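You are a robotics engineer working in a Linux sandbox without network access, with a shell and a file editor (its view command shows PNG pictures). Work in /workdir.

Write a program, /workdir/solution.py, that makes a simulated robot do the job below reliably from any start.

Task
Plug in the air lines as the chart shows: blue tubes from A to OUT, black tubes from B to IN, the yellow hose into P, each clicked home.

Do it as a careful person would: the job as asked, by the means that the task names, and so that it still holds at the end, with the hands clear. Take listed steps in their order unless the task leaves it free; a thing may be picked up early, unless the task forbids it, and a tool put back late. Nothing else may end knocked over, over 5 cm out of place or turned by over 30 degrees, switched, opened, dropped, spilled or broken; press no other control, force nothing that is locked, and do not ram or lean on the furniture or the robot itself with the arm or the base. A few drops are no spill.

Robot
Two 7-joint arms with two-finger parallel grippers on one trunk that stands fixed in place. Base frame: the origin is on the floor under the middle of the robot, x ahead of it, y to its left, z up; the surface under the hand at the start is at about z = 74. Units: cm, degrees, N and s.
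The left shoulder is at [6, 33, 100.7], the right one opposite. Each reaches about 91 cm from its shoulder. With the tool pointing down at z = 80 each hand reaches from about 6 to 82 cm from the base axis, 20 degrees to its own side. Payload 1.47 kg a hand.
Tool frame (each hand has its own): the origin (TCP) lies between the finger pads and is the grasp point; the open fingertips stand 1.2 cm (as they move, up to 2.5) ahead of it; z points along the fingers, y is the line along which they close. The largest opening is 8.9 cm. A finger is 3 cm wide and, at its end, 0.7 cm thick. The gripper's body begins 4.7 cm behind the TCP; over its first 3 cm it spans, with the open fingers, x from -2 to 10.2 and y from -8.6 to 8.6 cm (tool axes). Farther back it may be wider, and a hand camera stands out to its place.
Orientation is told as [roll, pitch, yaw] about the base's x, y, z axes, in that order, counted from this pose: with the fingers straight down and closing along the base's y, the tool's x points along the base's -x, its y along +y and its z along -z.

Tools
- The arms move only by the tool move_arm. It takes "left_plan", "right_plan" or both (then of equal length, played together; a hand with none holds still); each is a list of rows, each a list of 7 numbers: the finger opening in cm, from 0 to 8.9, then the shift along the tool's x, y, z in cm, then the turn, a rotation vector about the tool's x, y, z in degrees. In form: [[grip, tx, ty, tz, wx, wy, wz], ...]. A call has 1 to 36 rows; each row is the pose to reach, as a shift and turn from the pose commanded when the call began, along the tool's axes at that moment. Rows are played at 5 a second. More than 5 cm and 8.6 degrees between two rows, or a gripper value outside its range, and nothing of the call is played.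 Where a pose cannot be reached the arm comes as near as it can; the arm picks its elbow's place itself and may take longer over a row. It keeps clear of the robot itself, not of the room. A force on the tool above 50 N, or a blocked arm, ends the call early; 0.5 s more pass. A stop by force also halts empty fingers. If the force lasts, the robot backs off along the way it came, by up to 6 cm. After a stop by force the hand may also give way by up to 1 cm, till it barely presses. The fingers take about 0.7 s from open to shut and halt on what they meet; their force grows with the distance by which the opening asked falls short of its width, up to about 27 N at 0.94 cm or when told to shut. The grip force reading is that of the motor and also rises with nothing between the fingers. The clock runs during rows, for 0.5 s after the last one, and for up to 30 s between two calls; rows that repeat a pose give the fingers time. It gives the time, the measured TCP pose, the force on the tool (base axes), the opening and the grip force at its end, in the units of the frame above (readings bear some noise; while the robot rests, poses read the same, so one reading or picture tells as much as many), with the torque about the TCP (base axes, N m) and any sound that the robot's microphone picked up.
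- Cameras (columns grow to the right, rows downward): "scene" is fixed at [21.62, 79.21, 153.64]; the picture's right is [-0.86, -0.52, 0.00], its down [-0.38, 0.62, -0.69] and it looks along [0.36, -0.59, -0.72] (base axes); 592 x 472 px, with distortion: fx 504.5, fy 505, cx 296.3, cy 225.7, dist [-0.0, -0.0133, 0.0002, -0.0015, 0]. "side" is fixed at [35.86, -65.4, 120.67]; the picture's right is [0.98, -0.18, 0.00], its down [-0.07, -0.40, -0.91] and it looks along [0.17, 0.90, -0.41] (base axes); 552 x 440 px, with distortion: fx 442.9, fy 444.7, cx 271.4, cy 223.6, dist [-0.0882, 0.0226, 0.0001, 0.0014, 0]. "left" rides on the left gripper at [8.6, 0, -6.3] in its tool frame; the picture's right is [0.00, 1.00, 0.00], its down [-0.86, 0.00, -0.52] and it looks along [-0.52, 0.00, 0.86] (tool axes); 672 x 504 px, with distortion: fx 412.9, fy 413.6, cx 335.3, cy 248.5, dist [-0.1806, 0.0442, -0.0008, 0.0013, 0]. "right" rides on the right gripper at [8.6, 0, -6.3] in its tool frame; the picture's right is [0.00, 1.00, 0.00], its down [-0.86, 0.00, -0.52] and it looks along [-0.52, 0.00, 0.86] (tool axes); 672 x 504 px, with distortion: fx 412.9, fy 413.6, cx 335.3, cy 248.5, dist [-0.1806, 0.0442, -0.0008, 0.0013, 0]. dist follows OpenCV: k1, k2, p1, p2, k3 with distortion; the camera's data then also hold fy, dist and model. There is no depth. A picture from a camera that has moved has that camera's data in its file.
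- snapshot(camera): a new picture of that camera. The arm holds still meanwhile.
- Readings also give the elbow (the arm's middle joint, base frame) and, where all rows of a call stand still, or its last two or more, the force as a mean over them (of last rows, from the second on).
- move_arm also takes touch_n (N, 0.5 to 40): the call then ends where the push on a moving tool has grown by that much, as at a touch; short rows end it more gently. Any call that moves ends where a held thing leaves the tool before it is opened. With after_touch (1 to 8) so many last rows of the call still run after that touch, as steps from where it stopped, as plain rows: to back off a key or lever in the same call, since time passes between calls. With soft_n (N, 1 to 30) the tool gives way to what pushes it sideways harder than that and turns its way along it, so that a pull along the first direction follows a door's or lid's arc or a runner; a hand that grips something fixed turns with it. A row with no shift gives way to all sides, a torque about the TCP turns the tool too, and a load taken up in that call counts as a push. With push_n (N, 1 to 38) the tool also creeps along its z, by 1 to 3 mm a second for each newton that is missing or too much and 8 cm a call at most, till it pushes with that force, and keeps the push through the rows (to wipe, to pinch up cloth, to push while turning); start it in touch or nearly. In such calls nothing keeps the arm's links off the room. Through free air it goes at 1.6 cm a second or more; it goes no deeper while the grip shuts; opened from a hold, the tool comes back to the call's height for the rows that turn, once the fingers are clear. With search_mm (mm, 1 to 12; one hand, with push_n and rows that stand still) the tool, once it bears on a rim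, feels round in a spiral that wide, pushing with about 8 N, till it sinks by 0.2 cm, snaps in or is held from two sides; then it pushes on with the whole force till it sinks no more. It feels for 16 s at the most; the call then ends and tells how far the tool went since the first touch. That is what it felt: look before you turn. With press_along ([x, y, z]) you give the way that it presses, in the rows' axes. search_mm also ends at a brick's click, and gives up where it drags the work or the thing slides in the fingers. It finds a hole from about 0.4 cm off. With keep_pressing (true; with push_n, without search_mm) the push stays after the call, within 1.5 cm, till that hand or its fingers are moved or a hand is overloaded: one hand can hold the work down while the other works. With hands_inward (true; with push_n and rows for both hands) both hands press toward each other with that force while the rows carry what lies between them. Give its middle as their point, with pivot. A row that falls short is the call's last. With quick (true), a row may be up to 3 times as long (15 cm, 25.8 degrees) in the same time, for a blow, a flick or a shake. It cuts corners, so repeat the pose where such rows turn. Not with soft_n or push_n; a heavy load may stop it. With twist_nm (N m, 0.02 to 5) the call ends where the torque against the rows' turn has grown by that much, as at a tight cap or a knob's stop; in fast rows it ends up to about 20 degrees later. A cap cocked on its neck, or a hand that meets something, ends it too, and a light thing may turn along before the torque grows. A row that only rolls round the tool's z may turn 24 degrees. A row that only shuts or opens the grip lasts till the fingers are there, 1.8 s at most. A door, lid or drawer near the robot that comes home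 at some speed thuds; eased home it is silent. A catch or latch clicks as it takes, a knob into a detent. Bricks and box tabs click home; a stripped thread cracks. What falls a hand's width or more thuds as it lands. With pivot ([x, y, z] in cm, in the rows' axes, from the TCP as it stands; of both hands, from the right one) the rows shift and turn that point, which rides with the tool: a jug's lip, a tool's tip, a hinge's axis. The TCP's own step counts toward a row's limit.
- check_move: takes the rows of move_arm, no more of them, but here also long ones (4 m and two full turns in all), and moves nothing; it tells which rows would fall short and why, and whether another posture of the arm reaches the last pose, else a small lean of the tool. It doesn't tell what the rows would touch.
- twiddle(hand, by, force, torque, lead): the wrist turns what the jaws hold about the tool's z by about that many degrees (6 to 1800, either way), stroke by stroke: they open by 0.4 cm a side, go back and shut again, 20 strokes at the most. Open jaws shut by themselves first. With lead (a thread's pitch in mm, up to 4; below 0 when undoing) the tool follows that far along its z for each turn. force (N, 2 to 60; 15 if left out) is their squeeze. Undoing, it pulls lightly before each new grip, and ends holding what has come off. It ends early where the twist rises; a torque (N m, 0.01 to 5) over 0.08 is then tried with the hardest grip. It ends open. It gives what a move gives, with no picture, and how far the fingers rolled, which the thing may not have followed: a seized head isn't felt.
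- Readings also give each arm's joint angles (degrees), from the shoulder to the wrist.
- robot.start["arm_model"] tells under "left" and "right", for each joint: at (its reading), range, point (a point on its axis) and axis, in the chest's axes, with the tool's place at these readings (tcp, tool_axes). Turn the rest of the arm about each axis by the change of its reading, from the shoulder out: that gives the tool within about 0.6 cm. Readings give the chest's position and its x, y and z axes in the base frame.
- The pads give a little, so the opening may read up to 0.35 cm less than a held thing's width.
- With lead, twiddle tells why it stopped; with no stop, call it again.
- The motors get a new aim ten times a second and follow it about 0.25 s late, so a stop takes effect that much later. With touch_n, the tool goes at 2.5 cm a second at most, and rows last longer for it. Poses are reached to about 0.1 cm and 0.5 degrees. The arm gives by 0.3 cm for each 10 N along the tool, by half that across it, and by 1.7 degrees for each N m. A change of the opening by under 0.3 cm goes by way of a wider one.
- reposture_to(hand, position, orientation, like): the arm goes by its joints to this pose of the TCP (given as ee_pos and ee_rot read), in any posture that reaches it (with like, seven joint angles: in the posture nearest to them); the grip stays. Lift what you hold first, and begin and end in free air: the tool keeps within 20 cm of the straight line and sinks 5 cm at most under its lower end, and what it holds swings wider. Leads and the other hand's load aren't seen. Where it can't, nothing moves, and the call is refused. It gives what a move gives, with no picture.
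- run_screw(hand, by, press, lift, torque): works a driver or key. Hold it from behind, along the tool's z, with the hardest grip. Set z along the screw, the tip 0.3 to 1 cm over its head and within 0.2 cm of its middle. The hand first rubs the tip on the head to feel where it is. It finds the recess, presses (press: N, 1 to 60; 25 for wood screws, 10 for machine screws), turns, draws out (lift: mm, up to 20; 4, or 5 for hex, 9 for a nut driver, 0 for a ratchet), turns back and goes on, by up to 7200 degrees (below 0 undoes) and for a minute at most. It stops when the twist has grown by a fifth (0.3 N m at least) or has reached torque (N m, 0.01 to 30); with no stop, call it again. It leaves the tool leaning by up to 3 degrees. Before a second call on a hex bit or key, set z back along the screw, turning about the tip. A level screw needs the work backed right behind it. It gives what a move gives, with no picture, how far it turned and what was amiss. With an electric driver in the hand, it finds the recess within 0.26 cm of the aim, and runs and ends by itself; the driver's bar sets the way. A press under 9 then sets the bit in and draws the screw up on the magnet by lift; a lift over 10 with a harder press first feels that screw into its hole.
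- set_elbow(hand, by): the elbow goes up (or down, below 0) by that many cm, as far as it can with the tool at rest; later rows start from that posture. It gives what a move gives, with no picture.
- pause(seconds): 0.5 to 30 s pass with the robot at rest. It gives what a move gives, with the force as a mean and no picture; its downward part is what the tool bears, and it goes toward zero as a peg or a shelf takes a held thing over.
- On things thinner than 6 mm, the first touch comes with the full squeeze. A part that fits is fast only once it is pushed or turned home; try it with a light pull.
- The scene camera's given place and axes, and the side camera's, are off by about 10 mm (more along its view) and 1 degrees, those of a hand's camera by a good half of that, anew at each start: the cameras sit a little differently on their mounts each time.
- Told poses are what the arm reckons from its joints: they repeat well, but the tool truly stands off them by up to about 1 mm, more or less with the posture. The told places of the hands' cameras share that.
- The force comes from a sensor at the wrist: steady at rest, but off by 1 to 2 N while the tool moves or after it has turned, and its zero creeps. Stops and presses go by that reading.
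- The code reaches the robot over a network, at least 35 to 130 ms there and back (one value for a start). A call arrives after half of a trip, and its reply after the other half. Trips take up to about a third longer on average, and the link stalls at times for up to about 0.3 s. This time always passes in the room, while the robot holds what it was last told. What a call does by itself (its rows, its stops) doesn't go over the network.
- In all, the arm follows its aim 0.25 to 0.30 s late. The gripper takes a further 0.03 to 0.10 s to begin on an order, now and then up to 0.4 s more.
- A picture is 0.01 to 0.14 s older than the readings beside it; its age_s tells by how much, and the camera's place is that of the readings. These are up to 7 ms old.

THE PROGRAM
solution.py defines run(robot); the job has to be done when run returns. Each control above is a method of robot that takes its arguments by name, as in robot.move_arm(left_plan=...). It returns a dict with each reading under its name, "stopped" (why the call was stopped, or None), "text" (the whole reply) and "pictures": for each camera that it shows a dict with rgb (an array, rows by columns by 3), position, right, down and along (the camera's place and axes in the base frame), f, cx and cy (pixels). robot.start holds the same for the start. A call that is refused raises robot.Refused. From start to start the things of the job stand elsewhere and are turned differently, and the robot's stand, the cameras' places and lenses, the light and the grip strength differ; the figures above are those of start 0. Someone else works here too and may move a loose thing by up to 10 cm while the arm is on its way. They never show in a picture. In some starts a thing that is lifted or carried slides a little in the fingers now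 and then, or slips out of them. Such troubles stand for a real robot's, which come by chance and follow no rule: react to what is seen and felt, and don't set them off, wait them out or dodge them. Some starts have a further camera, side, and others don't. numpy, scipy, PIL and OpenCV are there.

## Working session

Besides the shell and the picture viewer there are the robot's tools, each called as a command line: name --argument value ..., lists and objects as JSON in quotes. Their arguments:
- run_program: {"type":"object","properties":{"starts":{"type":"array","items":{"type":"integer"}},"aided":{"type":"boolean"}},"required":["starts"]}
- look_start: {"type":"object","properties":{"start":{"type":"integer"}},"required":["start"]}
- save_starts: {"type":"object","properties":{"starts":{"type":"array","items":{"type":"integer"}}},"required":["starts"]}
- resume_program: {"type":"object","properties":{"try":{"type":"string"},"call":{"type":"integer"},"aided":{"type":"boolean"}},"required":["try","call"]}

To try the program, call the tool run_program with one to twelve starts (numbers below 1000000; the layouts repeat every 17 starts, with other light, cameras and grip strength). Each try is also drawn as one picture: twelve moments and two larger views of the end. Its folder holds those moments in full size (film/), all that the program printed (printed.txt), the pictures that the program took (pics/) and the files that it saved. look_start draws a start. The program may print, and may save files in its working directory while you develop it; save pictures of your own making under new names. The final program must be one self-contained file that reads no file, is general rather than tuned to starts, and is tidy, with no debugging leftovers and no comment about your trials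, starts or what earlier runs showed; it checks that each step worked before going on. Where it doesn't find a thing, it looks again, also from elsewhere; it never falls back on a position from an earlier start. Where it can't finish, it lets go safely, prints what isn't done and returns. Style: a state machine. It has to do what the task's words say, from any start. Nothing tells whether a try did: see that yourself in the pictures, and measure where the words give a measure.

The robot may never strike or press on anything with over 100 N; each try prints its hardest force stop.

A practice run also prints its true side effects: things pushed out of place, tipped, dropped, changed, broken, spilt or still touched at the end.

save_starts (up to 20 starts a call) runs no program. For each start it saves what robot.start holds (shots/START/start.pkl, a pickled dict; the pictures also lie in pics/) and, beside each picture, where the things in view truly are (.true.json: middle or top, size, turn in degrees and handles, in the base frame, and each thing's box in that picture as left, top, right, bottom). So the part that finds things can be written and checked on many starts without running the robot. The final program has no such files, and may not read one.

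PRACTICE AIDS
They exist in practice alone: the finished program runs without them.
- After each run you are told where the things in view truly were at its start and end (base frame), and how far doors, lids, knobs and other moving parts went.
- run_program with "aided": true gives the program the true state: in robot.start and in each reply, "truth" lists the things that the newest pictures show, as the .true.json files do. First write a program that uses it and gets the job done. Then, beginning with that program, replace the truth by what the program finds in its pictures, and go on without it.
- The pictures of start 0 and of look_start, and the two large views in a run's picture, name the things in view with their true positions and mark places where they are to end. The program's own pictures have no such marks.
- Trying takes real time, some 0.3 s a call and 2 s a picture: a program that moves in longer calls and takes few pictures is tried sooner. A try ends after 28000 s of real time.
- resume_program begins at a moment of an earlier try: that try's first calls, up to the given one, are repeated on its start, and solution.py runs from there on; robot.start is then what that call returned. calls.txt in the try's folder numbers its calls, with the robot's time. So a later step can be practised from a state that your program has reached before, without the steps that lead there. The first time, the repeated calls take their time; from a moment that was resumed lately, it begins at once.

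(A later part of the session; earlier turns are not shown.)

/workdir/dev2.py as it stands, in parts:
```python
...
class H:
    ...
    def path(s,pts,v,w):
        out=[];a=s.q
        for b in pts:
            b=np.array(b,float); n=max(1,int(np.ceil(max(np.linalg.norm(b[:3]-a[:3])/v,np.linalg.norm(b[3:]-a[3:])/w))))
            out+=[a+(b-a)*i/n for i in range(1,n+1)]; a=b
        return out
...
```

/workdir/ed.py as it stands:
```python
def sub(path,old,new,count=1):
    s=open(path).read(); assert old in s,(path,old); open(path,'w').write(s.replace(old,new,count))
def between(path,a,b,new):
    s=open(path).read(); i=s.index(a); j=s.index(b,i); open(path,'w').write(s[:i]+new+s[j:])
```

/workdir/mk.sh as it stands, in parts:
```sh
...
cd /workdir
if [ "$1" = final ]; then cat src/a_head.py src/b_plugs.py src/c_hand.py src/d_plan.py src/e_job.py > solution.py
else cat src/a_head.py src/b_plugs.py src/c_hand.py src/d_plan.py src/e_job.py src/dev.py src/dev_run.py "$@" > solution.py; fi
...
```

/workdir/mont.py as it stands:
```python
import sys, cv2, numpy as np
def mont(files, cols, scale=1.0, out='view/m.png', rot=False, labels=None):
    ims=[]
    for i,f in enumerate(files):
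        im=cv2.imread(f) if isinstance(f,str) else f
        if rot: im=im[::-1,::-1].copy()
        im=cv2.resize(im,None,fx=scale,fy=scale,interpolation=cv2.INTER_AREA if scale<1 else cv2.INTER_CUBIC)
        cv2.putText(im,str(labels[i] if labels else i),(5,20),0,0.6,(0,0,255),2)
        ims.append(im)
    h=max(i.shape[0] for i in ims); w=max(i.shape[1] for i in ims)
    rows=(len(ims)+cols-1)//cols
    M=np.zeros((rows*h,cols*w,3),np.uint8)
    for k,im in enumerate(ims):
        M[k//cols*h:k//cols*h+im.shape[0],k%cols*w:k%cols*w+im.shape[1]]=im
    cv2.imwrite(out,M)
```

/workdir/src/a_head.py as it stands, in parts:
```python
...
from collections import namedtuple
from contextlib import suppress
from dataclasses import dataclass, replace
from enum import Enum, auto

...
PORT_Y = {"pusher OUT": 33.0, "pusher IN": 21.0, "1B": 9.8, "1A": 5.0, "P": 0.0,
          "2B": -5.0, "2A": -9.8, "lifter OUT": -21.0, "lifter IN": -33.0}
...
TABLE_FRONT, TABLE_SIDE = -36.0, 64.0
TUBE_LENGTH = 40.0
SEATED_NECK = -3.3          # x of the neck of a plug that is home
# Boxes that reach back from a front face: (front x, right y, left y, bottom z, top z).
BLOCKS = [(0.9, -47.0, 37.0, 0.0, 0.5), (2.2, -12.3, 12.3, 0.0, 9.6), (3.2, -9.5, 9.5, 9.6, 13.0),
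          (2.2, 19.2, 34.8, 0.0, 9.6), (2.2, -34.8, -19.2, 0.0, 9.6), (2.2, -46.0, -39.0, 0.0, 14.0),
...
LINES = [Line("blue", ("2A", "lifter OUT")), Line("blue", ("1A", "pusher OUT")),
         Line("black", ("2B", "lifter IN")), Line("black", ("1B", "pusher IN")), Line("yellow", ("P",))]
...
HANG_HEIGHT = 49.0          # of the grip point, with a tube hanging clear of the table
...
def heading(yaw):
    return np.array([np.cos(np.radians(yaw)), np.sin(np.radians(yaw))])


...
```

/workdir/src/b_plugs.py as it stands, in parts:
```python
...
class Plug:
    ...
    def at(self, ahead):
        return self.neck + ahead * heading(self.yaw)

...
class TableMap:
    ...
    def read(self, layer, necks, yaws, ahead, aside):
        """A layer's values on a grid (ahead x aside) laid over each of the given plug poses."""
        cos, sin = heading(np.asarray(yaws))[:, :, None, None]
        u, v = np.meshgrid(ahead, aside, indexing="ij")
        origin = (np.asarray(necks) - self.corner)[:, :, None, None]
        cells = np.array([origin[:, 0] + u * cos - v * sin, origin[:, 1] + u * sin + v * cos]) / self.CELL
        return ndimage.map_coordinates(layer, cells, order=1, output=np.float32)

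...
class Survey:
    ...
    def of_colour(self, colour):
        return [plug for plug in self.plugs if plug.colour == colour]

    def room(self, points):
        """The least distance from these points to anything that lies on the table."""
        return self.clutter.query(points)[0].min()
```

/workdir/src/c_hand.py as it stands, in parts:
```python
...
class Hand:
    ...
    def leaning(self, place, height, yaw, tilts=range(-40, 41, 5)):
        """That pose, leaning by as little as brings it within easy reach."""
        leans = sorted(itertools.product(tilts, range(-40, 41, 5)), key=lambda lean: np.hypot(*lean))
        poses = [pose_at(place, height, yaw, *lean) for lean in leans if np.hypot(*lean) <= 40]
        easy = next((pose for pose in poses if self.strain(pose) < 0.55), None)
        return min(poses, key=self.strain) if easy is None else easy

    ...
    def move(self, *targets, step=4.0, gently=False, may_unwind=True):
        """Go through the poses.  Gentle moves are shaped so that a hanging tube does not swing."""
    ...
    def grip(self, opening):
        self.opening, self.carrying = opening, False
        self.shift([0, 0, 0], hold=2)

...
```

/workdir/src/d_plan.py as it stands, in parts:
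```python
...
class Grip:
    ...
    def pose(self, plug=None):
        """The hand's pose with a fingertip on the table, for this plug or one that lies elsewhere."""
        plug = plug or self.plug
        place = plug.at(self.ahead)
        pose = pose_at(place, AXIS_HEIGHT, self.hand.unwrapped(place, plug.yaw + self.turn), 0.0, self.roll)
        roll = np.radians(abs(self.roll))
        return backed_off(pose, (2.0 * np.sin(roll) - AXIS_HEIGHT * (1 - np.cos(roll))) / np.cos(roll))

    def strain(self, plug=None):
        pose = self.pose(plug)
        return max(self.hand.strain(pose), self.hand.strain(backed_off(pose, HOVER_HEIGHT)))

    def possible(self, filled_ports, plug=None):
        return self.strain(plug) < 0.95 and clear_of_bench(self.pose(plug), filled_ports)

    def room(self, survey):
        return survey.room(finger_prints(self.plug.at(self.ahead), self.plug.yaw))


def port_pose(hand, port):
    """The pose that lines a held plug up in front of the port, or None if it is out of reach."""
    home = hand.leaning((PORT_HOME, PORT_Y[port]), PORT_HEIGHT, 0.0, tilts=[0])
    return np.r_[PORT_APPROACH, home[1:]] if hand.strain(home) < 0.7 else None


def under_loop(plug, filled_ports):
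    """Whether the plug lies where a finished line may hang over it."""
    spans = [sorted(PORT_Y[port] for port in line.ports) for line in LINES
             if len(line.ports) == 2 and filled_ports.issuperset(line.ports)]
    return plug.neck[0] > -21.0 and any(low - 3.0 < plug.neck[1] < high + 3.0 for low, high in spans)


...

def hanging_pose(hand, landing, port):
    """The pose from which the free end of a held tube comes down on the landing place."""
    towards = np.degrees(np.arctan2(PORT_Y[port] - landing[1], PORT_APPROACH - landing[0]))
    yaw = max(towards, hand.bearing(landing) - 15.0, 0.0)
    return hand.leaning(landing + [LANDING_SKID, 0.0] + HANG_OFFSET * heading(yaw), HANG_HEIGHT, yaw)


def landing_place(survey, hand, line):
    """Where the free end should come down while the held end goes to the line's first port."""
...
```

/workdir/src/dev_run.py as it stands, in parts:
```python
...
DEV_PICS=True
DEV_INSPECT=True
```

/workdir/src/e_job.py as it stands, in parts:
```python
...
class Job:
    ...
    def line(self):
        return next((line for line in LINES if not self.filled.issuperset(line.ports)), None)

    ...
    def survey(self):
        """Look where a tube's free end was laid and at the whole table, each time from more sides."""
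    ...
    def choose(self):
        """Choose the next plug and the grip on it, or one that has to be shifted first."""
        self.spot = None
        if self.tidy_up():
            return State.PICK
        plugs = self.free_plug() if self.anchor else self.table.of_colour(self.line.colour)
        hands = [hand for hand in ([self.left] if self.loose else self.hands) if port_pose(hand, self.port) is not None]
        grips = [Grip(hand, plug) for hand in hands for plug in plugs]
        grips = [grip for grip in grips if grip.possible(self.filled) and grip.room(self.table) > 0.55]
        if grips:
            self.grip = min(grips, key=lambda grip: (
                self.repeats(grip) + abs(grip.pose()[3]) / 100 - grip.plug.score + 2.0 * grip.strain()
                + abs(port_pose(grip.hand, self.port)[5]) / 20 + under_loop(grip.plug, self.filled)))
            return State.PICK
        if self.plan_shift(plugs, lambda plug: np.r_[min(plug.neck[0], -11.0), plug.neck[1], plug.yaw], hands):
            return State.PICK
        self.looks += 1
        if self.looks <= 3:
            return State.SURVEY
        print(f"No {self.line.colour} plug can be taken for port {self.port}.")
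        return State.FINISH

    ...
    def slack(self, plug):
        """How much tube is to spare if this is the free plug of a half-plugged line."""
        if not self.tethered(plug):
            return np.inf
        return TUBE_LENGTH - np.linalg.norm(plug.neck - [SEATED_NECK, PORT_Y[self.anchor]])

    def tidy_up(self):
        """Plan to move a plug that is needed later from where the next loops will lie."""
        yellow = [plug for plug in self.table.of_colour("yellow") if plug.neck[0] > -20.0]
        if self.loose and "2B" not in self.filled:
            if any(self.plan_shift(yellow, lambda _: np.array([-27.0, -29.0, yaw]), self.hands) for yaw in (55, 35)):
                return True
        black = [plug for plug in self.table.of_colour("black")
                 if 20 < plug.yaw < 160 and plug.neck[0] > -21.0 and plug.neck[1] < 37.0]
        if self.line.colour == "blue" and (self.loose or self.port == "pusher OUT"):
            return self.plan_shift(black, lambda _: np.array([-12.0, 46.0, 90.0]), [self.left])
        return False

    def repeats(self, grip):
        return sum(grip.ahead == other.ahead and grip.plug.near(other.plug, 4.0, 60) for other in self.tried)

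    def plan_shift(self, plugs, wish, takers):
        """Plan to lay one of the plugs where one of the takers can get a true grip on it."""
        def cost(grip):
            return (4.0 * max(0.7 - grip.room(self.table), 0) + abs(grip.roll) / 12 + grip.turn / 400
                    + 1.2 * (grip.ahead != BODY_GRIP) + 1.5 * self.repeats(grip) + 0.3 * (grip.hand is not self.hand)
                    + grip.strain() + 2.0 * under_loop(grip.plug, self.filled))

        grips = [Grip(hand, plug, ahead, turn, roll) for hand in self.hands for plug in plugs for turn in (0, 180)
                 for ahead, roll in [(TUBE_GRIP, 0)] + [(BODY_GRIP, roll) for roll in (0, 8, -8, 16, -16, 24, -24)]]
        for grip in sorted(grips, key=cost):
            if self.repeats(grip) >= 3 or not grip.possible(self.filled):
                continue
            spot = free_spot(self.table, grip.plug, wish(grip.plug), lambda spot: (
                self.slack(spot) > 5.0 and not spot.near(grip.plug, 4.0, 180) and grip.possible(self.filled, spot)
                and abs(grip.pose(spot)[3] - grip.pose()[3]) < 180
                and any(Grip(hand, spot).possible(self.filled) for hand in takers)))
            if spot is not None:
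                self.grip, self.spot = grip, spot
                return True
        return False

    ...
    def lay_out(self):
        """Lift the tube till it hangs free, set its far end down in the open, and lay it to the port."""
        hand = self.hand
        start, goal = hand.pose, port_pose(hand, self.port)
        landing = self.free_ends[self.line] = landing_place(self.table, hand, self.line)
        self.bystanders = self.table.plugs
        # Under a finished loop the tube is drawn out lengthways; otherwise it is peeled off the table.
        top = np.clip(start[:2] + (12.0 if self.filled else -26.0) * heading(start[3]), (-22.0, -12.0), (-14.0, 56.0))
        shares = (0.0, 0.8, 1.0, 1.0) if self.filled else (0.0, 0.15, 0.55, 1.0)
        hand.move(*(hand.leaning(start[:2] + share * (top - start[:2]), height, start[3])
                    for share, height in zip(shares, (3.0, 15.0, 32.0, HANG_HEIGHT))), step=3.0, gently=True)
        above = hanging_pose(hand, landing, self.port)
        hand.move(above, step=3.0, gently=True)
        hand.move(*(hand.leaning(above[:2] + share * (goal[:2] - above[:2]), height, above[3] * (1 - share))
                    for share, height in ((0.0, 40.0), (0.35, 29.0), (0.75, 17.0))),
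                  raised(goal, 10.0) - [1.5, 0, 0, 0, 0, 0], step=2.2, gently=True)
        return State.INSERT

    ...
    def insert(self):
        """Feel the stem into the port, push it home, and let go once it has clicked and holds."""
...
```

View /workdir/view/a.png

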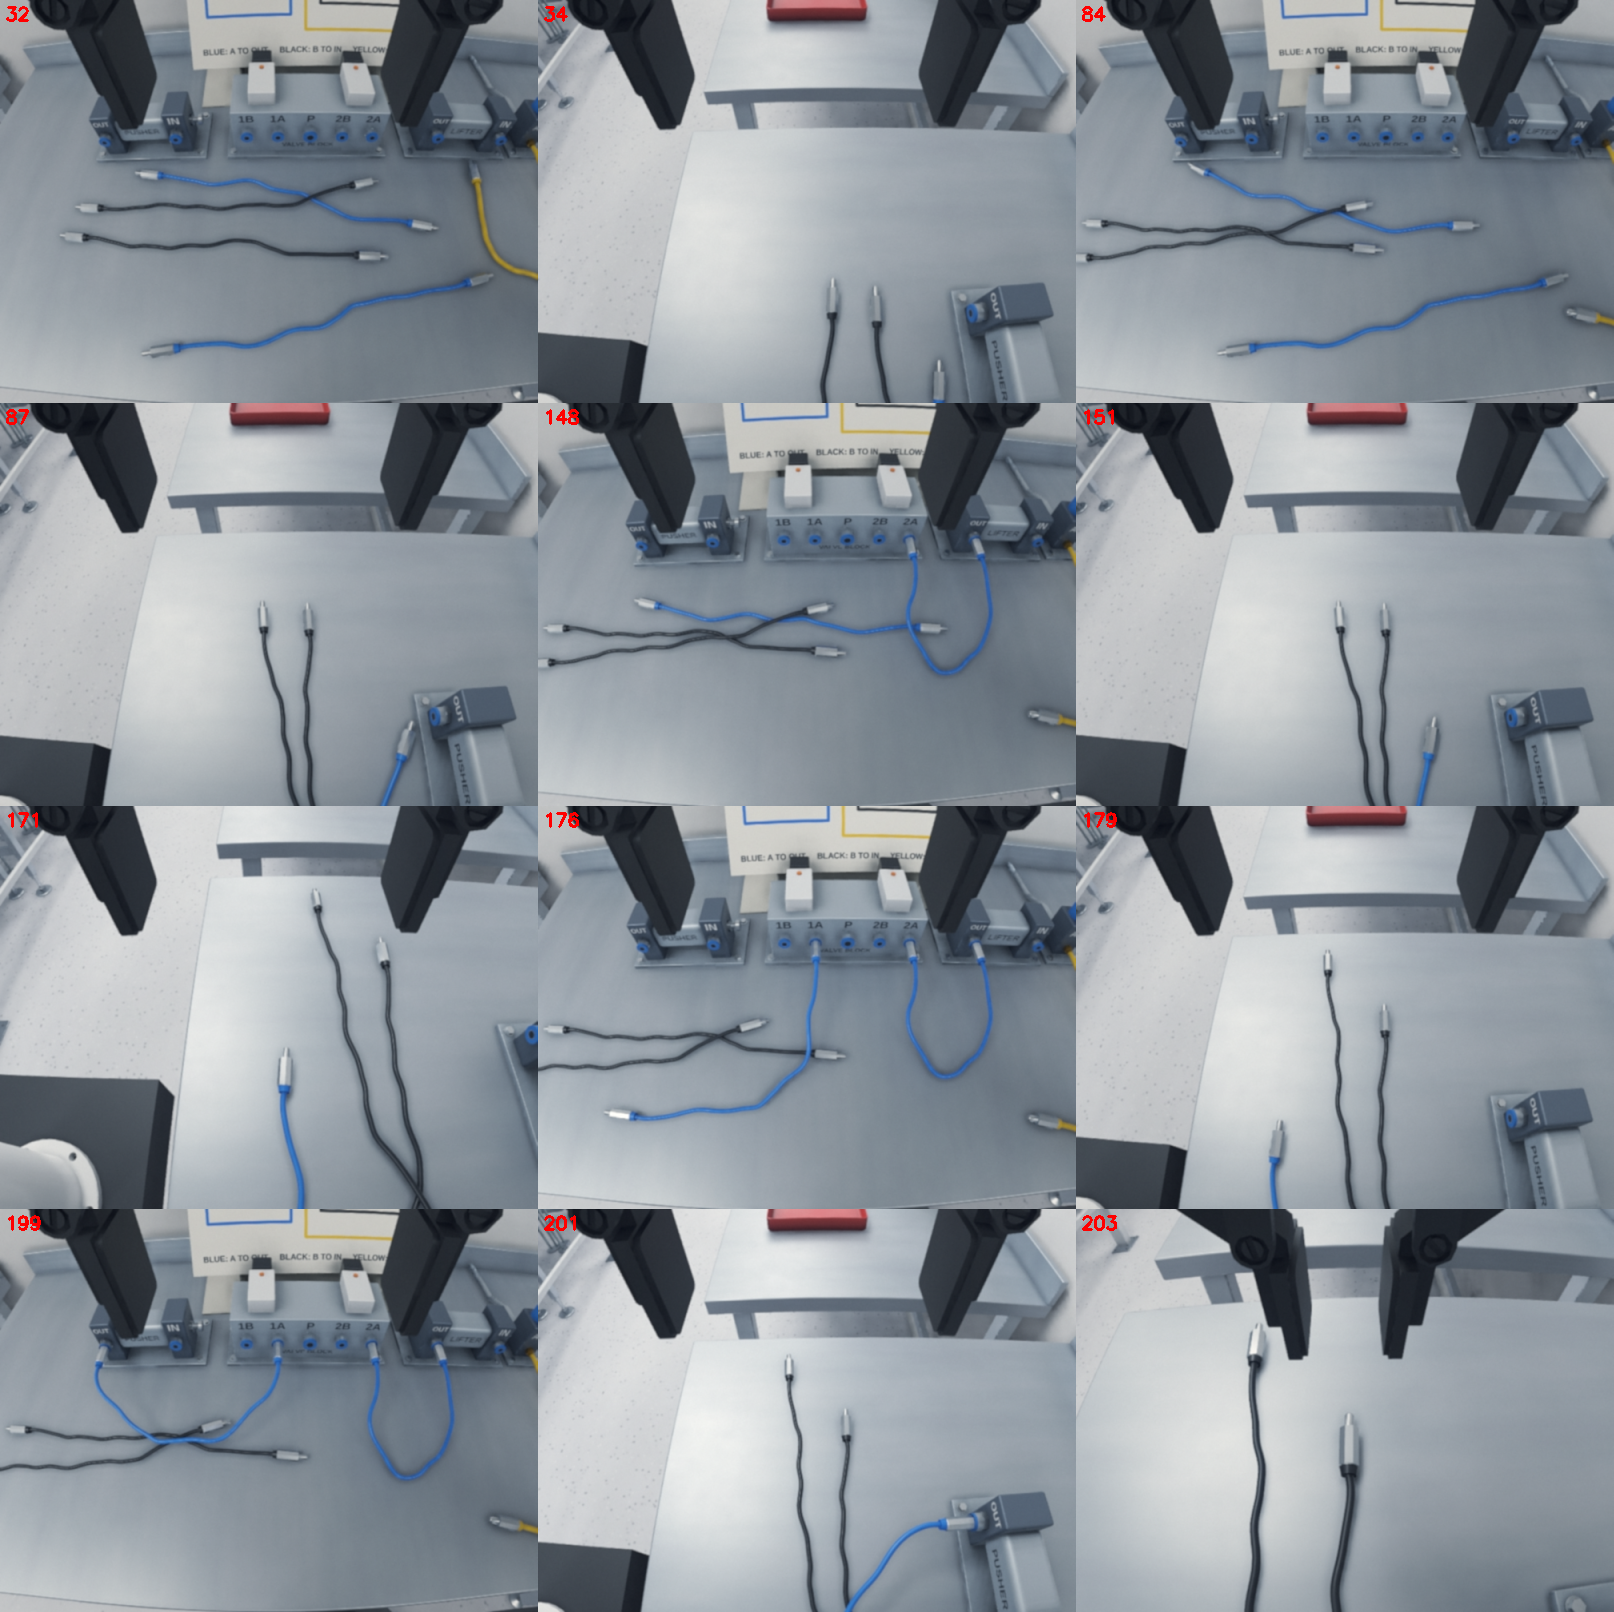

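```bash
cd /workdir && cat > drag.py <<'EOF'
import glob,re,ast,sys,numpy as np
# how far other plugs moved in each handling step (from the program's own surveys' truth)
for run in sorted(glob.glob(f'runs/{sys.argv[1]}')):
    try: L=open(run+'/dev.txt').read().split('\n')
    except Exception: continue
    O=None; known=[]; what=''; out=[]
    for l in L:
        if l.startswith('bench'): O=np.array([float(v) for v in l.split('[')[1].split(']')[0].split()])
        if l.startswith('== PICK'): picking=True
        if l.startswith('grip'): what=re.sub(r' room.*->',' ->',l[5:]).split('depth')[0]; what=re.sub(r", 0\.\d+\)",")",what)
        if ' snap ' in l and '[' in l and O is not None:
            T=ast.literal_eval(l[l.index('['):])
            for t in T:
                p=np.array(t[1])-O
                if p[2]>3: continue
                if not any(k[0]==t[0] and np.linalg.norm(k[1]-p)<2.5 for k in known):
                    known.append((t[0],p)); out.append((what,f"{t[0]}({p[0]:.0f},{p[1]:.0f}|{t[2]})"))
    print(run)
    import itertools
    for w,g in itertools.groupby(out,key=lambda o:o[0]): print('   ',w,' :: ',' '.join(o[1] for o in g))
EOF
python3 drag.py '02[34]*' | sed "s/'//g" | cut -c1-250
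```

```text
runs/023_start12
      ::  blu(-22,-24|-79) blu(-30,20|101) bla(-17,-8|-94) bla(-14,37|86) blu(-13,-17|-103) blu(-3,26|81) bla(-5,-9|-76) bla(-9,36|87) yel(-3,-29|-7)
    left (yellow, [-2.9, -29.4], -6) 1.05 0 0 -> (yellow, [-27.4, -27.4], 55)   ::  yel(-27,-27|74)
    left (black, [-9.2, 35.3], 87) 1.05 0 0 -> (black, [-12.0, 48.0], 90)   ::  bla(-5,4|-77) bla(-12,48|91)
    left (black, [-14.1, 36.3], 84) 1.05 0 0 -> (black, [-18.0, 48.0], 90)   ::  bla(-17,4|-87) bla(-18,48|90)
    left (blue, [-30.3, 20.0], 104) 1.05 0.0 0.0 -> 2A   ::  blu(-19,-42|-80)
    left (blue, [-12.9, -16.6], -105) 1.05 0.0 0.0 -> 1A   ::  blu(-29,35|97) bla(-12,-14|-90) bla(-12,30|88)
    left (black, [-18.0, 48.1], 88) 1.05 0.0 0.0 -> 2B   ::  bla(-20,-35|-73)
    left (black, [-11.8, 30.1], 88) -2.4 0 0 -> (black, [-17.8, 30.1], 88)   ::  blu(-11,38|61) bla(-18,30|87)
    left (black, [-18.0, 30.2], 88) -2.4 0 0 -> (black, [-24.0, 30.2], 88)   ::  blu(-16,36|61) bla(-23,30|85)
    left (black, [-23.4, 30.0], 86) 1.05 0.0 0.0 -> 1B   ::  bla(-18,43|81)
runs/023_start13
      ::  blu(-26,-5|-102) blu(-17,39|78) bla(-25,-24|-100) bla(-17,20|80) blu(-12,-10|-90) blu(-12,34|90) bla(-6,-4|-96) bla(-2,41|84) yel(-5,-28|7)
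    right (yellow, [-5.4, -27.8], 4) 1.05 0 0 -> (yellow, [-28.9, -19.9], 55)   ::  yel(-28,-20|82)
    left (black, [-17.1, 19.8], 81) 1.05 0 0 -> (black, [-12.0, 48.0], 90)   ::  bla(-18,4|-101) bla(-12,48|90)
    left (blue, [-17.1, 38.7], 81) 1.05 0.0 0.0 -> 2A   ::  blu(-24,-42|-81)
    right (blue, [-23.9, -41.2], -96) 1.05 0 0 -> (blue, [-17.9, -38.2], -96)   ::  blu(-18,-39|-73)
    left (blue, [-11.9, 34.4], 93) 1.05 0 0 -> (blue, [-7.4, 35.9], 93)   ::  blu(-7,36|92)
    left (blue, [-7.5, 35.8], 92) 1.05 0.0 0.0 -> 1A   ::  blu(-23,32|72)
    left (black, [-1.7, 40.9], 87) 1.05 0.0 0.0 -> 2B   ::  bla(-22,-37|-82)
    left (black, [-12.1, 48.1], 86) 1.05 0.0 0.0 -> 1B   ::  bla(-20,35|62) bla(-22,37|73)
runs/023_start15
      ::  blu(-20,-4|-94) blu(-15,41|84) bla(-12,-23|-95) bla(-16,21|101) blu(-5,-7|-91) blu(-5,37|89) bla(-18,-20|-95) bla(-10,24|75) yel(-3,-31|-2)
    left (black, [-9.5, 23.6], 76) 1.05 0 0 -> (black, [-10.5, 49.4], 90)   ::  bla(-15,5|-98) bla(-10,50|90)
    right (yellow, [-2.6, -30.6], 0) 1.05 0 0 -> (yellow, [-25.9, -27.4], 55)   ::  yel(-26,-27|75)
    left (black, [-16.3, 21.3], 100) 1.05 0 0 -> (black, [-16.5, 51.0], 90)   ::  bla(-16,51|90) bla(-17,10|-102) bla(-10,54|94)
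    left (blue, [-19.8, -3.6], -96) 1.05 0.0 0.0 -> 2A   ::  blu(-24,-42|-94) bla(-12,7|93)
    left (blue, [-4.7, 37.2], 90) 1.05 0 -8 -> (blue, [-18.5, 35.7], 90)   ::  blu(-19,36|96)
    left (blue, [-18.6, 35.9], 96) 1.05 0 0 -> (blue, [-24.6, 35.9], 96)   ::  blu(-6,-4|-64) blu(-25,36|108)
    left (blue, [-24.8, 36.1], 108) 1.05 0.0 0.0 -> 1A   ::  blu(-14,30|38)
    left (blue, [-13.0, 30.5], 48) 1.05 0 0 -> (blue, [-5.5, 29.0], 48)   ::  blu(-6,29|38)
    left (blue, [-5.9, 29.6], 42) 1.05 0 0 -> (blue, [-5.1, 22.1], 42)   ::  blu(-6,24|22)
    left (black, [-15.6, 51.1], 90) 1.05 0.0 0.0 -> 2B   ::  bla(-22,-38|-91) bla(-7,65|67)
    left (black, [-18.6, 21.7], -98) 1.05 0.0 0.0 -> 1B   ::  bla(-24,40|84)
runs/023_start16
      ::  blu(-22,-17|-89) blu(-23,27|91) bla(-20,-18|-98) bla(-17,27|89) blu(-17,-20|-95) blu(-13,24|85) bla(-1,-10|-81) bla(-8,34|99) yel(-7,-23|3)
    left (yellow, [-7.3, -23.1], 6) 1.05 0 0 -> (yellow, [-28.9, -27.4], 55)   ::  yel(-29,-27|66)
    left (black, [-7.7, 34.2], 99) 1.05 0 0 -> (black, [-12.0, 48.0], 90)   ::  bla(-3,4|-75) bla(-12,48|92)
    left (black, [-16.6, 26.5], 88) 1.05 0 0 -> (black, [-18.0, 48.0], 90)   ::  bla(-18,3|-89) bla(-18,48|90)
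    left (blue, [-12.8, 24.3], 84) 1.05 0.0 0.0 -> 2A   ::  blu(-25,-42|-97)
    left (blue, [-22.6, 27.1], 90) 1.05 0.0 0.0 -> 1A   ::  blu(-13,30|56)
    left (black, [-11.7, 47.9], 90) 1.05 0.0 0.0 -> 2B   ::  bla(-25,-37|-92)
    left (black, [-17.8, 47.8], 92) 1.05 0.0 0.0 -> 1B   ::  bla(-23,38|77)
runs/023_start2
      ::  blu(-25,-23|-83) blu(-30,21|97) bla(-3,-3|-84) bla(-8,41|96) blu(-15,-20|-94) blu(-12,24|86) bla(-6,-12|-85) bla(-10,33|95) yel(-4,-25|2)
    right (yellow, [-4.2, -25.5], 0) 1.05 0 0 -> (yellow, [-28.9, -28.9], 55)   ::  yel(-29,-28|76)
    left (black, [-10.6, 32.8], 94) 1.05 0 0 -> (black, [-13.5, 48.0], 90)   ::  bla(-8,4|-82) bla(-14,48|92)
    left (blue, [-30.6, 21.1], 99) 1.05 0.0 0.0 -> 2A   ::  blu(-24,-42|-93)
    left (blue, [-12.0, 24.0], 87) 1.05 0 0 -> (blue, [-18.0, 24.0], 87)   ::  blu(-18,24|90)
    left (blue, [-18.0, 24.0], 90) 1.05 0.0 0.0 -> 1A   ::  blu(-17,32|56)
    left (black, [-8.3, 40.9], 98) 1.05 0.0 0.0 -> 2B   ::  bla(-19,-36|-69)
    left (black, [-13.7, 47.7], 99) 1.05 0.0 0.0 -> 1B   ::  bla(-18,37|58) bla(-19,40|75)
    left (black, [-19.3, 39.5], 76) 1.05 0 0 -> (black, [-13.3, 39.5], 76)   ::  bla(-13,40|63)
runs/023_start3
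      ::  blu(-25,-15|-83) blu(-30,30|97) bla(-17,-3|-97) bla(-12,42|83) blu(-15,-22|-97) blu(-10,22|84) bla(-2,-8|-86) bla(-5,37|94) yel(-8,-24|-5)
    left (yellow, [-8.5, -24.1], -4) 1.05 0 0 -> (yellow, [-27.4, -27.4], 55)   ::  yel(-27,-27|54)
    left (black, [-5.0, 36.6], 94) 1.05 0 -16 -> (black, [-15.0, 51.0], 90)   ::  bla(-4,8|-75) bla(-15,51|94)
    left (blue, [-30.5, 29.5], 96) 1.05 0.0 0.0 -> 2A   ::  blu(-27,-41|-102)
    left (blue, [-10.2, 22.0], 82) 1.05 0 0 -> (blue, [-19.7, 22.0], 82)   ::  blu(-20,22|95)
    left (blue, [-19.8, 22.3], 94) 1.05 0.0 0.0 -> 1A   ::  blu(-21,31|67)
    left (black, [-15.7, 50.8], 96) 1.05 0.0 0.0 -> 2B   ::  bla(-18,-31|-49) bla(-22,-35|-79)
    left (black, [-11.7, 41.7], 82) 1.05 0.0 0.0 -> 1B   ::  bla(-18,34|56) bla(-21,37|74)
runs/023_start6
      ::  blu(-26,-6|-99) blu(-16,37|77) bla(-25,-20|-99) bla(-18,24|86) blu(-1,-16|-85) blu(-15,25|123) bla(-8,-14|-85) bla(-7,31|87) yel(-3,-24|-1)
    right (yellow, [-2.6, -23.7], 0) 1.05 0 0 -> (yellow, [-28.9, -27.4], 55)   ::  yel(-29,-27|74)
    left (black, [-7.5, 30.6], 87) 1.05 0 0 -> (black, [-12.0, 48.0], 90)   ::  bla(-9,3|-85) bla(-12,48|90)
    left (black, [-18.3, 23.8], 86) 1.05 0 0 -> (black, [-18.0, 48.0], 90)   ::  bla(-21,4|-94) bla(-18,48|90)
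    left (blue, [-15.3, 25.2], 123) 1.05 0.0 0.0 -> 2A   ::  blu(-18,-42|-69) bla(-5,0|95) bla(-9,45|-84)
    left (blue, [-25.6, -6.2], -100) 1.05 0.0 0.0 -> 1A   ::  blu(-28,33|88) bla(-21,-8|-100) bla(-18,37|92)
    left (black, [-9.3, 45.0], 98) 1.05 0.0 0.0 -> 2B   ::  bla(-21,-36|99)
    left (black, [-18.4, 36.7], 90) 1.05 0.0 0.0 -> 1B   ::  bla(-28,37|92)
runs/023_start7
      ::  blu(-23,-3|-97) blu(-19,41|87) bla(-18,-16|-77) bla(-28,27|103) blu(-16,-24|-92) blu(-15,21|88) bla(-7,-12|-82) bla(-13,33|98) yel(-10,-26|6)
    left (yellow, [-9.5, -26.6], 6) 1.05 0 0 -> (yellow, [-28.9, -27.4], 55)   ::  yel(-29,-27|69)
    left (black, [-12.8, 32.4], 98) 1.05 0 0 -> (black, [-12.0, 48.0], 90)   ::  bla(-8,4|-84) bla(-12,48|91)
    left (blue, [-15.2, 21.1], 88) 1.05 0.0 0.0 -> 2A   ::  blu(-25,-40|-83)
    left (blue, [-18.5, 40.9], 86) 1.05 0.0 0.0 -> 1A   ::  blu(-12,35|52)
    left (blue, [-11.8, 35.3], 52) -2.4 0 0 -> (blue, [-17.8, 36.8], 52)   ::  blu(-20,38|87)
    left (black, [-11.8, 48.1], 92) 1.05 0.0 0.0 -> 2B   ::  bla(-19,-37|-71)
    left (black, [-28.0, 27.3], 106) 1.05 0.0 0.0 -> 1B   ::  bla(-17,38|58)
runs/024_start12
      ::  blu(-22,-24|-79) blu(-30,20|101) bla(-17,-8|-94) bla(-14,37|86) blu(-13,-17|-103) blu(-3,26|81) bla(-5,-9|-76) bla(-9,36|87) yel(-3,-29|-7)
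    left (yellow, [-2.9, -29.3], -6) 1.05 0 0 -> (yellow, [-27.4, -27.4], 55)   ::  yel(-27,-26|74)
    left (black, [-14.4, 36.7], 86) 1.05 0 0 -> (black, [-12.0, 48.0], 90)   ::  bla(-16,3|-96) bla(-12,48|89)
    left (black, [-9.1, 35.1], 84) 1.05 0 0 -> (black, [-18.0, 48.0], 90)   ::  blu(-13,-11|-92) blu(-1,31|63) bla(-9,5|-74) bla(-18,48|93)
    left (blue, [-30.2, 20.1], 100) 1.05 0.0 0.0 -> 2A   ::  blu(-19,-42|-79)
    left (blue, [-1.5, 31.2], 62) 1.05 0 -24 -> (blue, [-7.1, 31.2], 62)   ::  blu(-8,32|75)
    left (blue, [-7.7, 32.1], 75) 1.05 0.0 0.0 -> 1A   ::  blu(-25,31|75) bla(-11,15|-67) bla(-20,58|92)
    left (black, [-12.2, 47.7], 88) 1.05 0.0 0.0 -> 2B   ::  bla(-21,-35|-73) bla(-19,88|-122) bla(-29,66|114)
runs/024_start21
      ::  blu(-20,-6|-84) blu(-23,38|89) bla(-26,-18|-94) bla(-17,25|68) blu(-14,-7|-99) blu(-3,37|73) bla(-15,-18|-118) bla(-19,22|129) yel(-6,-30|0)
    right (yellow, [-5.4, -30.0], -2) 1.05 0 0 -> (yellow, [-25.9, -27.4], 55)   ::  yel(-26,-27|69)
    left (black, [-18.4, 22.2], 124) -2.4 0 0 -> (black, [-12.0, 48.0], 90)   ::  bla(-12,3|-90) bla(-12,48|87)
    left (black, [-17.3, 25.4], 68) 1.05 0 0 -> (black, [-18.0, 48.0], 90)   ::  bla(-22,4|-95) bla(-18,48|89)
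    left (blue, [-23.0, 38.5], 90) 1.05 0.0 0.0 -> 2A   ::  blu(-20,-43|-87)
    left (blue, [-19.3, -5.2], -105) 1.05 0.0 0.0 -> 1A   ::  blu(-32,34|113)
    left (black, [-12.0, 47.6], 87) 1.05 0.0 0.0 -> 2B   ::  bla(-16,-38|-70)
    left (black, [-18.2, 48.4], 84) 1.05 0.0 0.0 -> 1B   ::  bla(-26,36|81)
runs/024_start25
      ::  blu(-23,-16|-89) blu(-24,29|91) bla(-17,-19|-87) bla(-19,26|93) blu(-2,-6|-90) blu(-1,39|90) bla(-7,-21|-86) bla(-10,24|94) yel(-4,-30|0)
    left (yellow, [-4.2, -30.6], 0) 1.05 0 0 -> (yellow, [-25.9, -27.4], 55)   ::  yel(-26,-27|74)
    left (black, [-19.4, 25.6], 93) 1.05 0 0 -> (black, [-12.0, 48.0], 90)   ::  bla(-16,4|-96) bla(-12,48|89)
    left (black, [-9.8, 23.9], 94) 1.05 0 0 -> (black, [-18.0, 48.0], 90)   ::  bla(-10,4|-78) bla(-18,48|93)
    left (blue, [-23.9, 28.6], 92) 1.05 0.0 0.0 -> 2A   ::  blu(-26,-41|-100)
    left (blue, [-1.3, 39.0], 90) 1.05 180 16 -> (blue, [-8.0, 37.5], 90)   ::  blu(-8,38|93)
    left (blue, [-8.3, 37.6], 90) 1.05 0.0 0.0 -> 1A   ::  blu(-25,33|83)
    left (black, [-12.0, 48.0], 90) 1.05 0.0 0.0 -> 2B   ::  bla(-16,-36|-65) bla(-11,12|-78) bla(-21,56|101)
    left (black, [-20.7, 55.8], 102) 1.05 0.0 0.0 -> 1B   ::  bla(-24,40|82)
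runs/024_start27
      ::  blu(-17,-23|-93) blu(-20,22|92) bla(-23,-14|-113) bla(-18,29|98) blu(-11,-21|-99) blu(-5,23|86) bla(-1,-4|-85) bla(-5,40|95) yel(-8,-28|1)
    left (yellow, [-8.0, -28.7], 2) 1.05 0 0 -> (yellow, [-27.4, -27.4], 55)   ::  yel(-27,-27|67)
    left (black, [-18.0, 28.7], 98) 1.05 0 0 -> (black, [-12.0, 48.0], 90)   ::  bla(-21,5|-106) bla(-12,48|87)
    left (blue, [-20.5, 21.3], 93) 1.05 0.0 0.0 -> 2A   ::  blu(-21,-42|-88) bla(-16,2|84) bla(-10,47|-103)
    left (blue, [-4.9, 23.1], 84) 1.05 0 -8 -> (blue, [-10.8, 21.6], 84)   ::  blu(-11,22|86)
    left (blue, [-11.0, 21.6], 86) 1.05 0.0 0.0 -> 1A   ::  blu(-16,35|60)
    left (black, [-9.7, 46.4], 76) 1.05 0.0 0.0 -> 2B   ::  bla(-22,-34|103)
    left (black, [-5.3, 40.4], 93) 1.05 0.0 0.0 -> 1B   ::  bla(-21,38|68)
runs/024_start29
      ::  blu(-22,-24|-79) blu(-30,20|101) bla(-17,-8|-94) bla(-14,37|86) blu(-13,-17|-103) blu(-3,26|81) bla(-5,-9|-76) bla(-9,35|87) yel(-3,-29|-7)
    left (yellow, [-2.9, -29.3], -6) 1.05 0 0 -> (yellow, [-27.4, -27.4], 55)   ::  yel(-27,-27|74)
    left (black, [-9.1, 35.3], 86) 1.05 0 0 -> (black, [-12.0, 48.0], 90)   ::  bla(-5,4|-76) bla(-12,48|91)
    left (black, [-14.3, 36.3], 86) 1.05 0 0 -> (black, [-18.0, 48.0], 90)   ::  bla(-17,4|-87) bla(-18,48|90)
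    left (blue, [-30.2, 20.2], 100) 1.05 0.0 0.0 -> 2A   ::  blu(-23,-42|-93)
    left (blue, [-12.8, -16.4], -104) 1.05 0.0 0.0 -> 1A   ::  blu(-27,35|92) bla(-11,-11|-90) bla(-12,34|91)
    left (black, [-12.0, 33.9], 90) 1.05 0 0 -> (black, [-12.0, 48.0], 90)   ::  bla(-11,3|-88)
    left (black, [-17.9, 48.1], 90) 1.05 0.0 0.0 -> 2B   ::  bla(-24,-38|-95)
    left (black, [-12.1, 48.1], 90) 1.05 0.0 0.0 -> 1B   ::  bla(-19,43|85)
runs/024_start46
      ::  blu(-22,-24|-79) blu(-30,20|101) bla(-17,-8|-94) bla(-14,37|86) blu(-13,-17|-103) blu(-3,26|81) bla(-5,-9|-76) bla(-9,36|87) yel(-3,-29|-7)
    left (yellow, [-2.4, -29.2], -6) 1.05 0 0 -> (yellow, [-27.4, -27.4], 55)   ::  yel(-28,-27|75)
    left (black, [-14.5, 36.7], 86) 1.05 0 0 -> (black, [-12.0, 48.0], 90)   ::  bla(-16,4|-97) bla(-12,48|89)
    left (black, [-9.0, 35.5], 86) 1.05 0 0 -> (black, [-18.0, 48.0], 90)   ::  blu(-13,-13|-93) blu(-2,30|66) bla(-8,4|-72) bla(-18,48|93)
    left (blue, [-30.1, 20.2], 100) 1.05 0.0 0.0 -> 2A   ::  blu(-21,-42|-87)
    left (blue, [-1.8, 30.2], 64) 1.05 0 -24 -> (blue, [-7.2, 31.7], 64)   ::  blu(-7,33|77)
    left (blue, [-7.7, 32.7], 76) 1.05 0.0 0.0 -> 1A   ::  blu(-27,32|85) bla(-11,15|-69) bla(-20,59|93)
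    left (black, [-12.1, 48.0], 88) 1.05 0.0 0.0 -> 2B   ::  bla(-24,-38|-95) bla(-19,88|-122) bla(-31,67|105)
```

```bash
cd /workdir && cat lay.py | head -40; ls shots view; ls runs
```

```text
import json,glob,numpy as np,pickle,cv2
from mont import mont
def truth(n):
    T={}
    for f in glob.glob(f'shots/{n}/pics/*.true.json'):
        for t in json.load(open(f))['things']: T[(t['name'],tuple(t['centre']))]=t
    return list(T.values())
def bench(n):
    for t in truth(n):
        if t['name']=='yellow air hose':
            c=max(t['corners'],key=lambda p:p[2]); return c[0]-1.8,c[1]+42.5
if __name__=='__main__':
    for n in range(17):
        X0,Y0=bench(n); print(n,round(X0,1),round(Y0,1),end=' | ')
        for t in truth(n):
            if 'plug' in t['name']: print(t['name'][:3],np.round(np.array(t['centre'][:2])-[X0,Y0]).astype(int).tolist(),int((t['yaw']+270)%360-180),end='; ')
        print()
shots:
0
1
10
11
12
13
14
15
16
17
18
19
2
20
21
22
23
24
25
26
27
28
29
3
30
31
32
33
38
4
41
5
50
6
7
8
9

view:
S.pkl
a.png
b.png
c.png
d.png
002_start0
003_start0
004_start0
005_start0
006_start0
008_start10
009_start10
010_start10
011_start0
011_start10
012_start1
012_start10
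012_start4
012_start5
013_start11
013_start14
013_start5
013_start6
013_start8
013_start9
014_start6
015_start5
016_start14
017_start5
018_start14
019_start6
020_start5
021_start14
022_start6
023_start12
023_start13
023_start15
023_start16
023_start2
023_start3
023_start6
023_start7
024_start12
024_start21
024_start25
024_start27
024_start29
024_start46
```

```bash
cd /workdir && cp -r src src_v024 && cat > /tmp/p.py <<'EOF'
import sys; sys.path.insert(0,'/workdir')
from ed import sub, between
# survey: clutter without one plug
sub('src/b_plugs.py','''        return self.clutter.query(points)[0].min()
''','''        return self.clutter.query(points)[0].min()

    def without(self, plug):
        """The same survey with that plug and the end of its tube taken away."""
        ahead, aside = np.array([heading(plug.yaw), heading(plug.yaw + 90)]) @ (self.clutter.data - plug.neck).T
        rest = copy(self)
        rest.clutter = cKDTree(self.clutter.data[(np.abs(aside) > 1.3) | (ahead < -6.0) | (ahead > 5.2)])
        return rest
''')
sub('src/a_head.py','from contextlib import suppress\n','from contextlib import suppress\nfrom copy import copy\n')
s=open('src/d_plan.py').read()
a=s.index('def under_loop('); b=s.index('def hanging_pose(')
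s=s[:a]+'''def loop_spans(filled_ports):
    """The y of the right and the left end of each finished loop."""
    return [np.sort([PORT_Y[port] for port in line.ports]) for line in LINES
            if len(line.ports) == 2 and filled_ports.issuperset(line.ports)]


def under_loop(plug, filled_ports):
    """Whether the plug lies where a finished line may hang over it."""
    return plug.neck[0] > LOOP_FRONT and any(right - 3.0 < plug.neck[1] < left + 3.0
                                             for right, left in loop_spans(filled_ports))


def free_spot(survey, plug, wish, allowed):
    """Where to lay a plug: near the wished-for neck and yaw, with room for the fingers, across no other tube."""
    others, options = survey.without(plug), []
    for offset in itertools.product(np.arange(-12.0, 12.1, 1.5), repeat=2):
        spot = replace(plug, neck=wish[:2] + offset, yaw=wish[2])
        if TABLE_FRONT + 5 < spot.neck[0] and abs(spot.neck[1]) < TABLE_SIDE - 16:
            room = others.room([spot.at(ahead) for ahead in (-1.0, 1.0, 3.0)])
            crosses = plug.colour != "yellow" and others.room(np.linspace(plug.neck, spot.neck, 40)) < 0.5
            options.append((np.linalg.norm(offset) - 5.0 * min(room, 4.5) + 12.0 * crosses, spot))
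    return next((spot for _, spot in sorted(options, key=lambda option: option[0]) if allowed(spot)), None)


def lifting_path(hand, filled_ports):
    """Poses that peel a held tube off the table, or draw it out from under the loops that lie across it."""
    place, yaw = hand.pose[:2], hand.pose[3]
    top = place - 26.0 * heading(yaw)
    side = np.sign(heading(yaw)[1])
    for span in loop_spans(filled_ports):
        far, near = np.sort(side * span - side * place[1])
        if far < 0.0 and near > -TUBE_LENGTH - 8.0:
            top[1] = side * max(side * top[1], side * place[1] + min(near + 19.0, 12.0))
    top = np.clip(top, (-22.0, -12.0), (-14.0, 52.0))
    shares = (0.0, 0.8, 1.0, 1.0) if side * (top[1] - place[1]) > 0 else (0.0, 0.15, 0.55, 1.0)
    return [hand.leaning(place + share * (top - place), height, yaw)
            for share, height in zip(shares, (3.0, 15.0, 32.0, HANG_HEIGHT))]


'''+s[b:]
open('src/d_plan.py','w').write(s)
sub('src/a_head.py','''SEATED_NECK = -3.3          # x of the neck of a plug that is home
''','''SEATED_NECK = -3.3          # x of the neck of a plug that is home
LOOP_FRONT = -21.0          # x up to which a finished line hangs over the table
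''')
s=open('src/e_job.py').read()
a=s.index('    def tidy_up('); b=s.index('    def repeats(')
s=s[:a]+'''    def in_the_way(self, plug):
        """Whether a plug that is needed later lies where the next loops will hang."""
        if plug.neck[0] < LOOP_FRONT:
            return False
        if plug.colour == "yellow":
            return self.loose and "2B" not in self.filled
        return (plug.colour == "black" and 20 < plug.yaw < 160 and plug.neck[1] < 37.0
                and self.line.colour == "blue" and (self.loose or self.port == "pusher OUT"))

    def tidy_up(self):
        """Plan to move such a plug: the hose's to the front, a black tube's lengthways to the left."""
        yellow, black = ([plug for plug in self.table.of_colour(colour) if self.in_the_way(plug)]
                         for colour in ("yellow", "black"))
        return (any(self.plan_shift(yellow, lambda _: np.array([-27.0, -29.0, yaw]), self.hands) for yaw in (55, 35))
                or self.plan_shift(black, lambda plug: np.array([min(plug.neck[0], -8.0), 40.0, 90.0]), [self.left]))

'''+s[b:]
open('src/e_job.py','w').write(s)
sub('src/e_job.py','''                self.slack(spot) > 5.0 and not spot.near(grip.plug, 4.0, 180) and grip.possible(self.filled, spot)
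                and abs(grip.pose(spot)[3] - grip.pose()[3]) < 180
''','''                self.slack(spot) > 5.0 and not spot.near(grip.plug, 4.0, 180) and not self.in_the_way(spot)
                and grip.possible(self.filled, spot) and abs(grip.pose(spot)[3] - grip.pose()[3]) < 180
''')
s=open('src/e_job.py').read()
a=s.index('        start, goal = hand.pose, port_pose(hand, self.port)\n        landing'); b=s.index('        above = hanging_pose(')
s=s[:a]+'''        goal = port_pose(hand, self.port)
        landing = self.free_ends[self.line] = landing_place(self.table, hand, self.line)
        self.bystanders = self.table.plugs
        hand.move(*lifting_path(hand, self.filled), step=3.0, gently=True)
'''+s[b:]
open('src/e_job.py','w').write(s)
sub('src/e_job.py','''            self.grip = min(grips, key=lambda grip: (
                self.repeats(grip) + abs(grip.pose()[3]) / 100 - grip.plug.score + 2.0 * grip.strain()
                + abs(port_pose(grip.hand, self.port)[5]) / 20 + under_loop(grip.plug, self.filled)))
''','''            # A plug near the table's end goes first, or another tube might drag it over the edge.
            self.grip = min(grips, key=lambda grip: (
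                self.repeats(grip) + abs(grip.pose()[3]) / 100 - grip.plug.score + 2.0 * grip.strain()
                + abs(port_pose(grip.hand, self.port)[5]) / 20 + under_loop(grip.plug, self.filled)
                - max(grip.plug.neck[1] - 40.0, 0.0) / 8))
''')
EOF
python3 /tmp/p.py && sed -i 's/DEV_INSPECT=True/DEV_INSPECT=False/' src/dev_run.py && ./mk.sh && grep -h '^empty' runs/024*/dev.txt
```

```text
empty left ['1A', '1B', '2B', 'P', 'pusher IN', 'pusher OUT']
empty right ['2A', '2B', 'P', 'lifter IN', 'lifter OUT']
empty left ['1A', '1B', 'P', 'pusher IN', 'pusher OUT']
empty right ['1A', '2A', '2B', 'P', 'lifter IN', 'lifter OUT']
empty left ['1A', '1B', '2B', 'P', 'pusher IN', 'pusher OUT']
empty right ['2A', '2B', 'P', 'lifter IN', 'lifter OUT']
empty left ['1A', '1B', 'P', 'pusher IN', 'pusher OUT']
empty right ['2A', '2B', 'P', 'lifter IN', 'lifter OUT']
empty left ['1A', '1B', 'P', 'pusher IN', 'pusher OUT']
empty right ['1A', '2A', '2B', 'P', 'lifter IN', 'lifter OUT']
empty left ['1A', '1B', '2B', 'P', 'pusher IN', 'pusher OUT']
empty right ['2A', '2B', 'P', 'lifter IN', 'lifter OUT']
```

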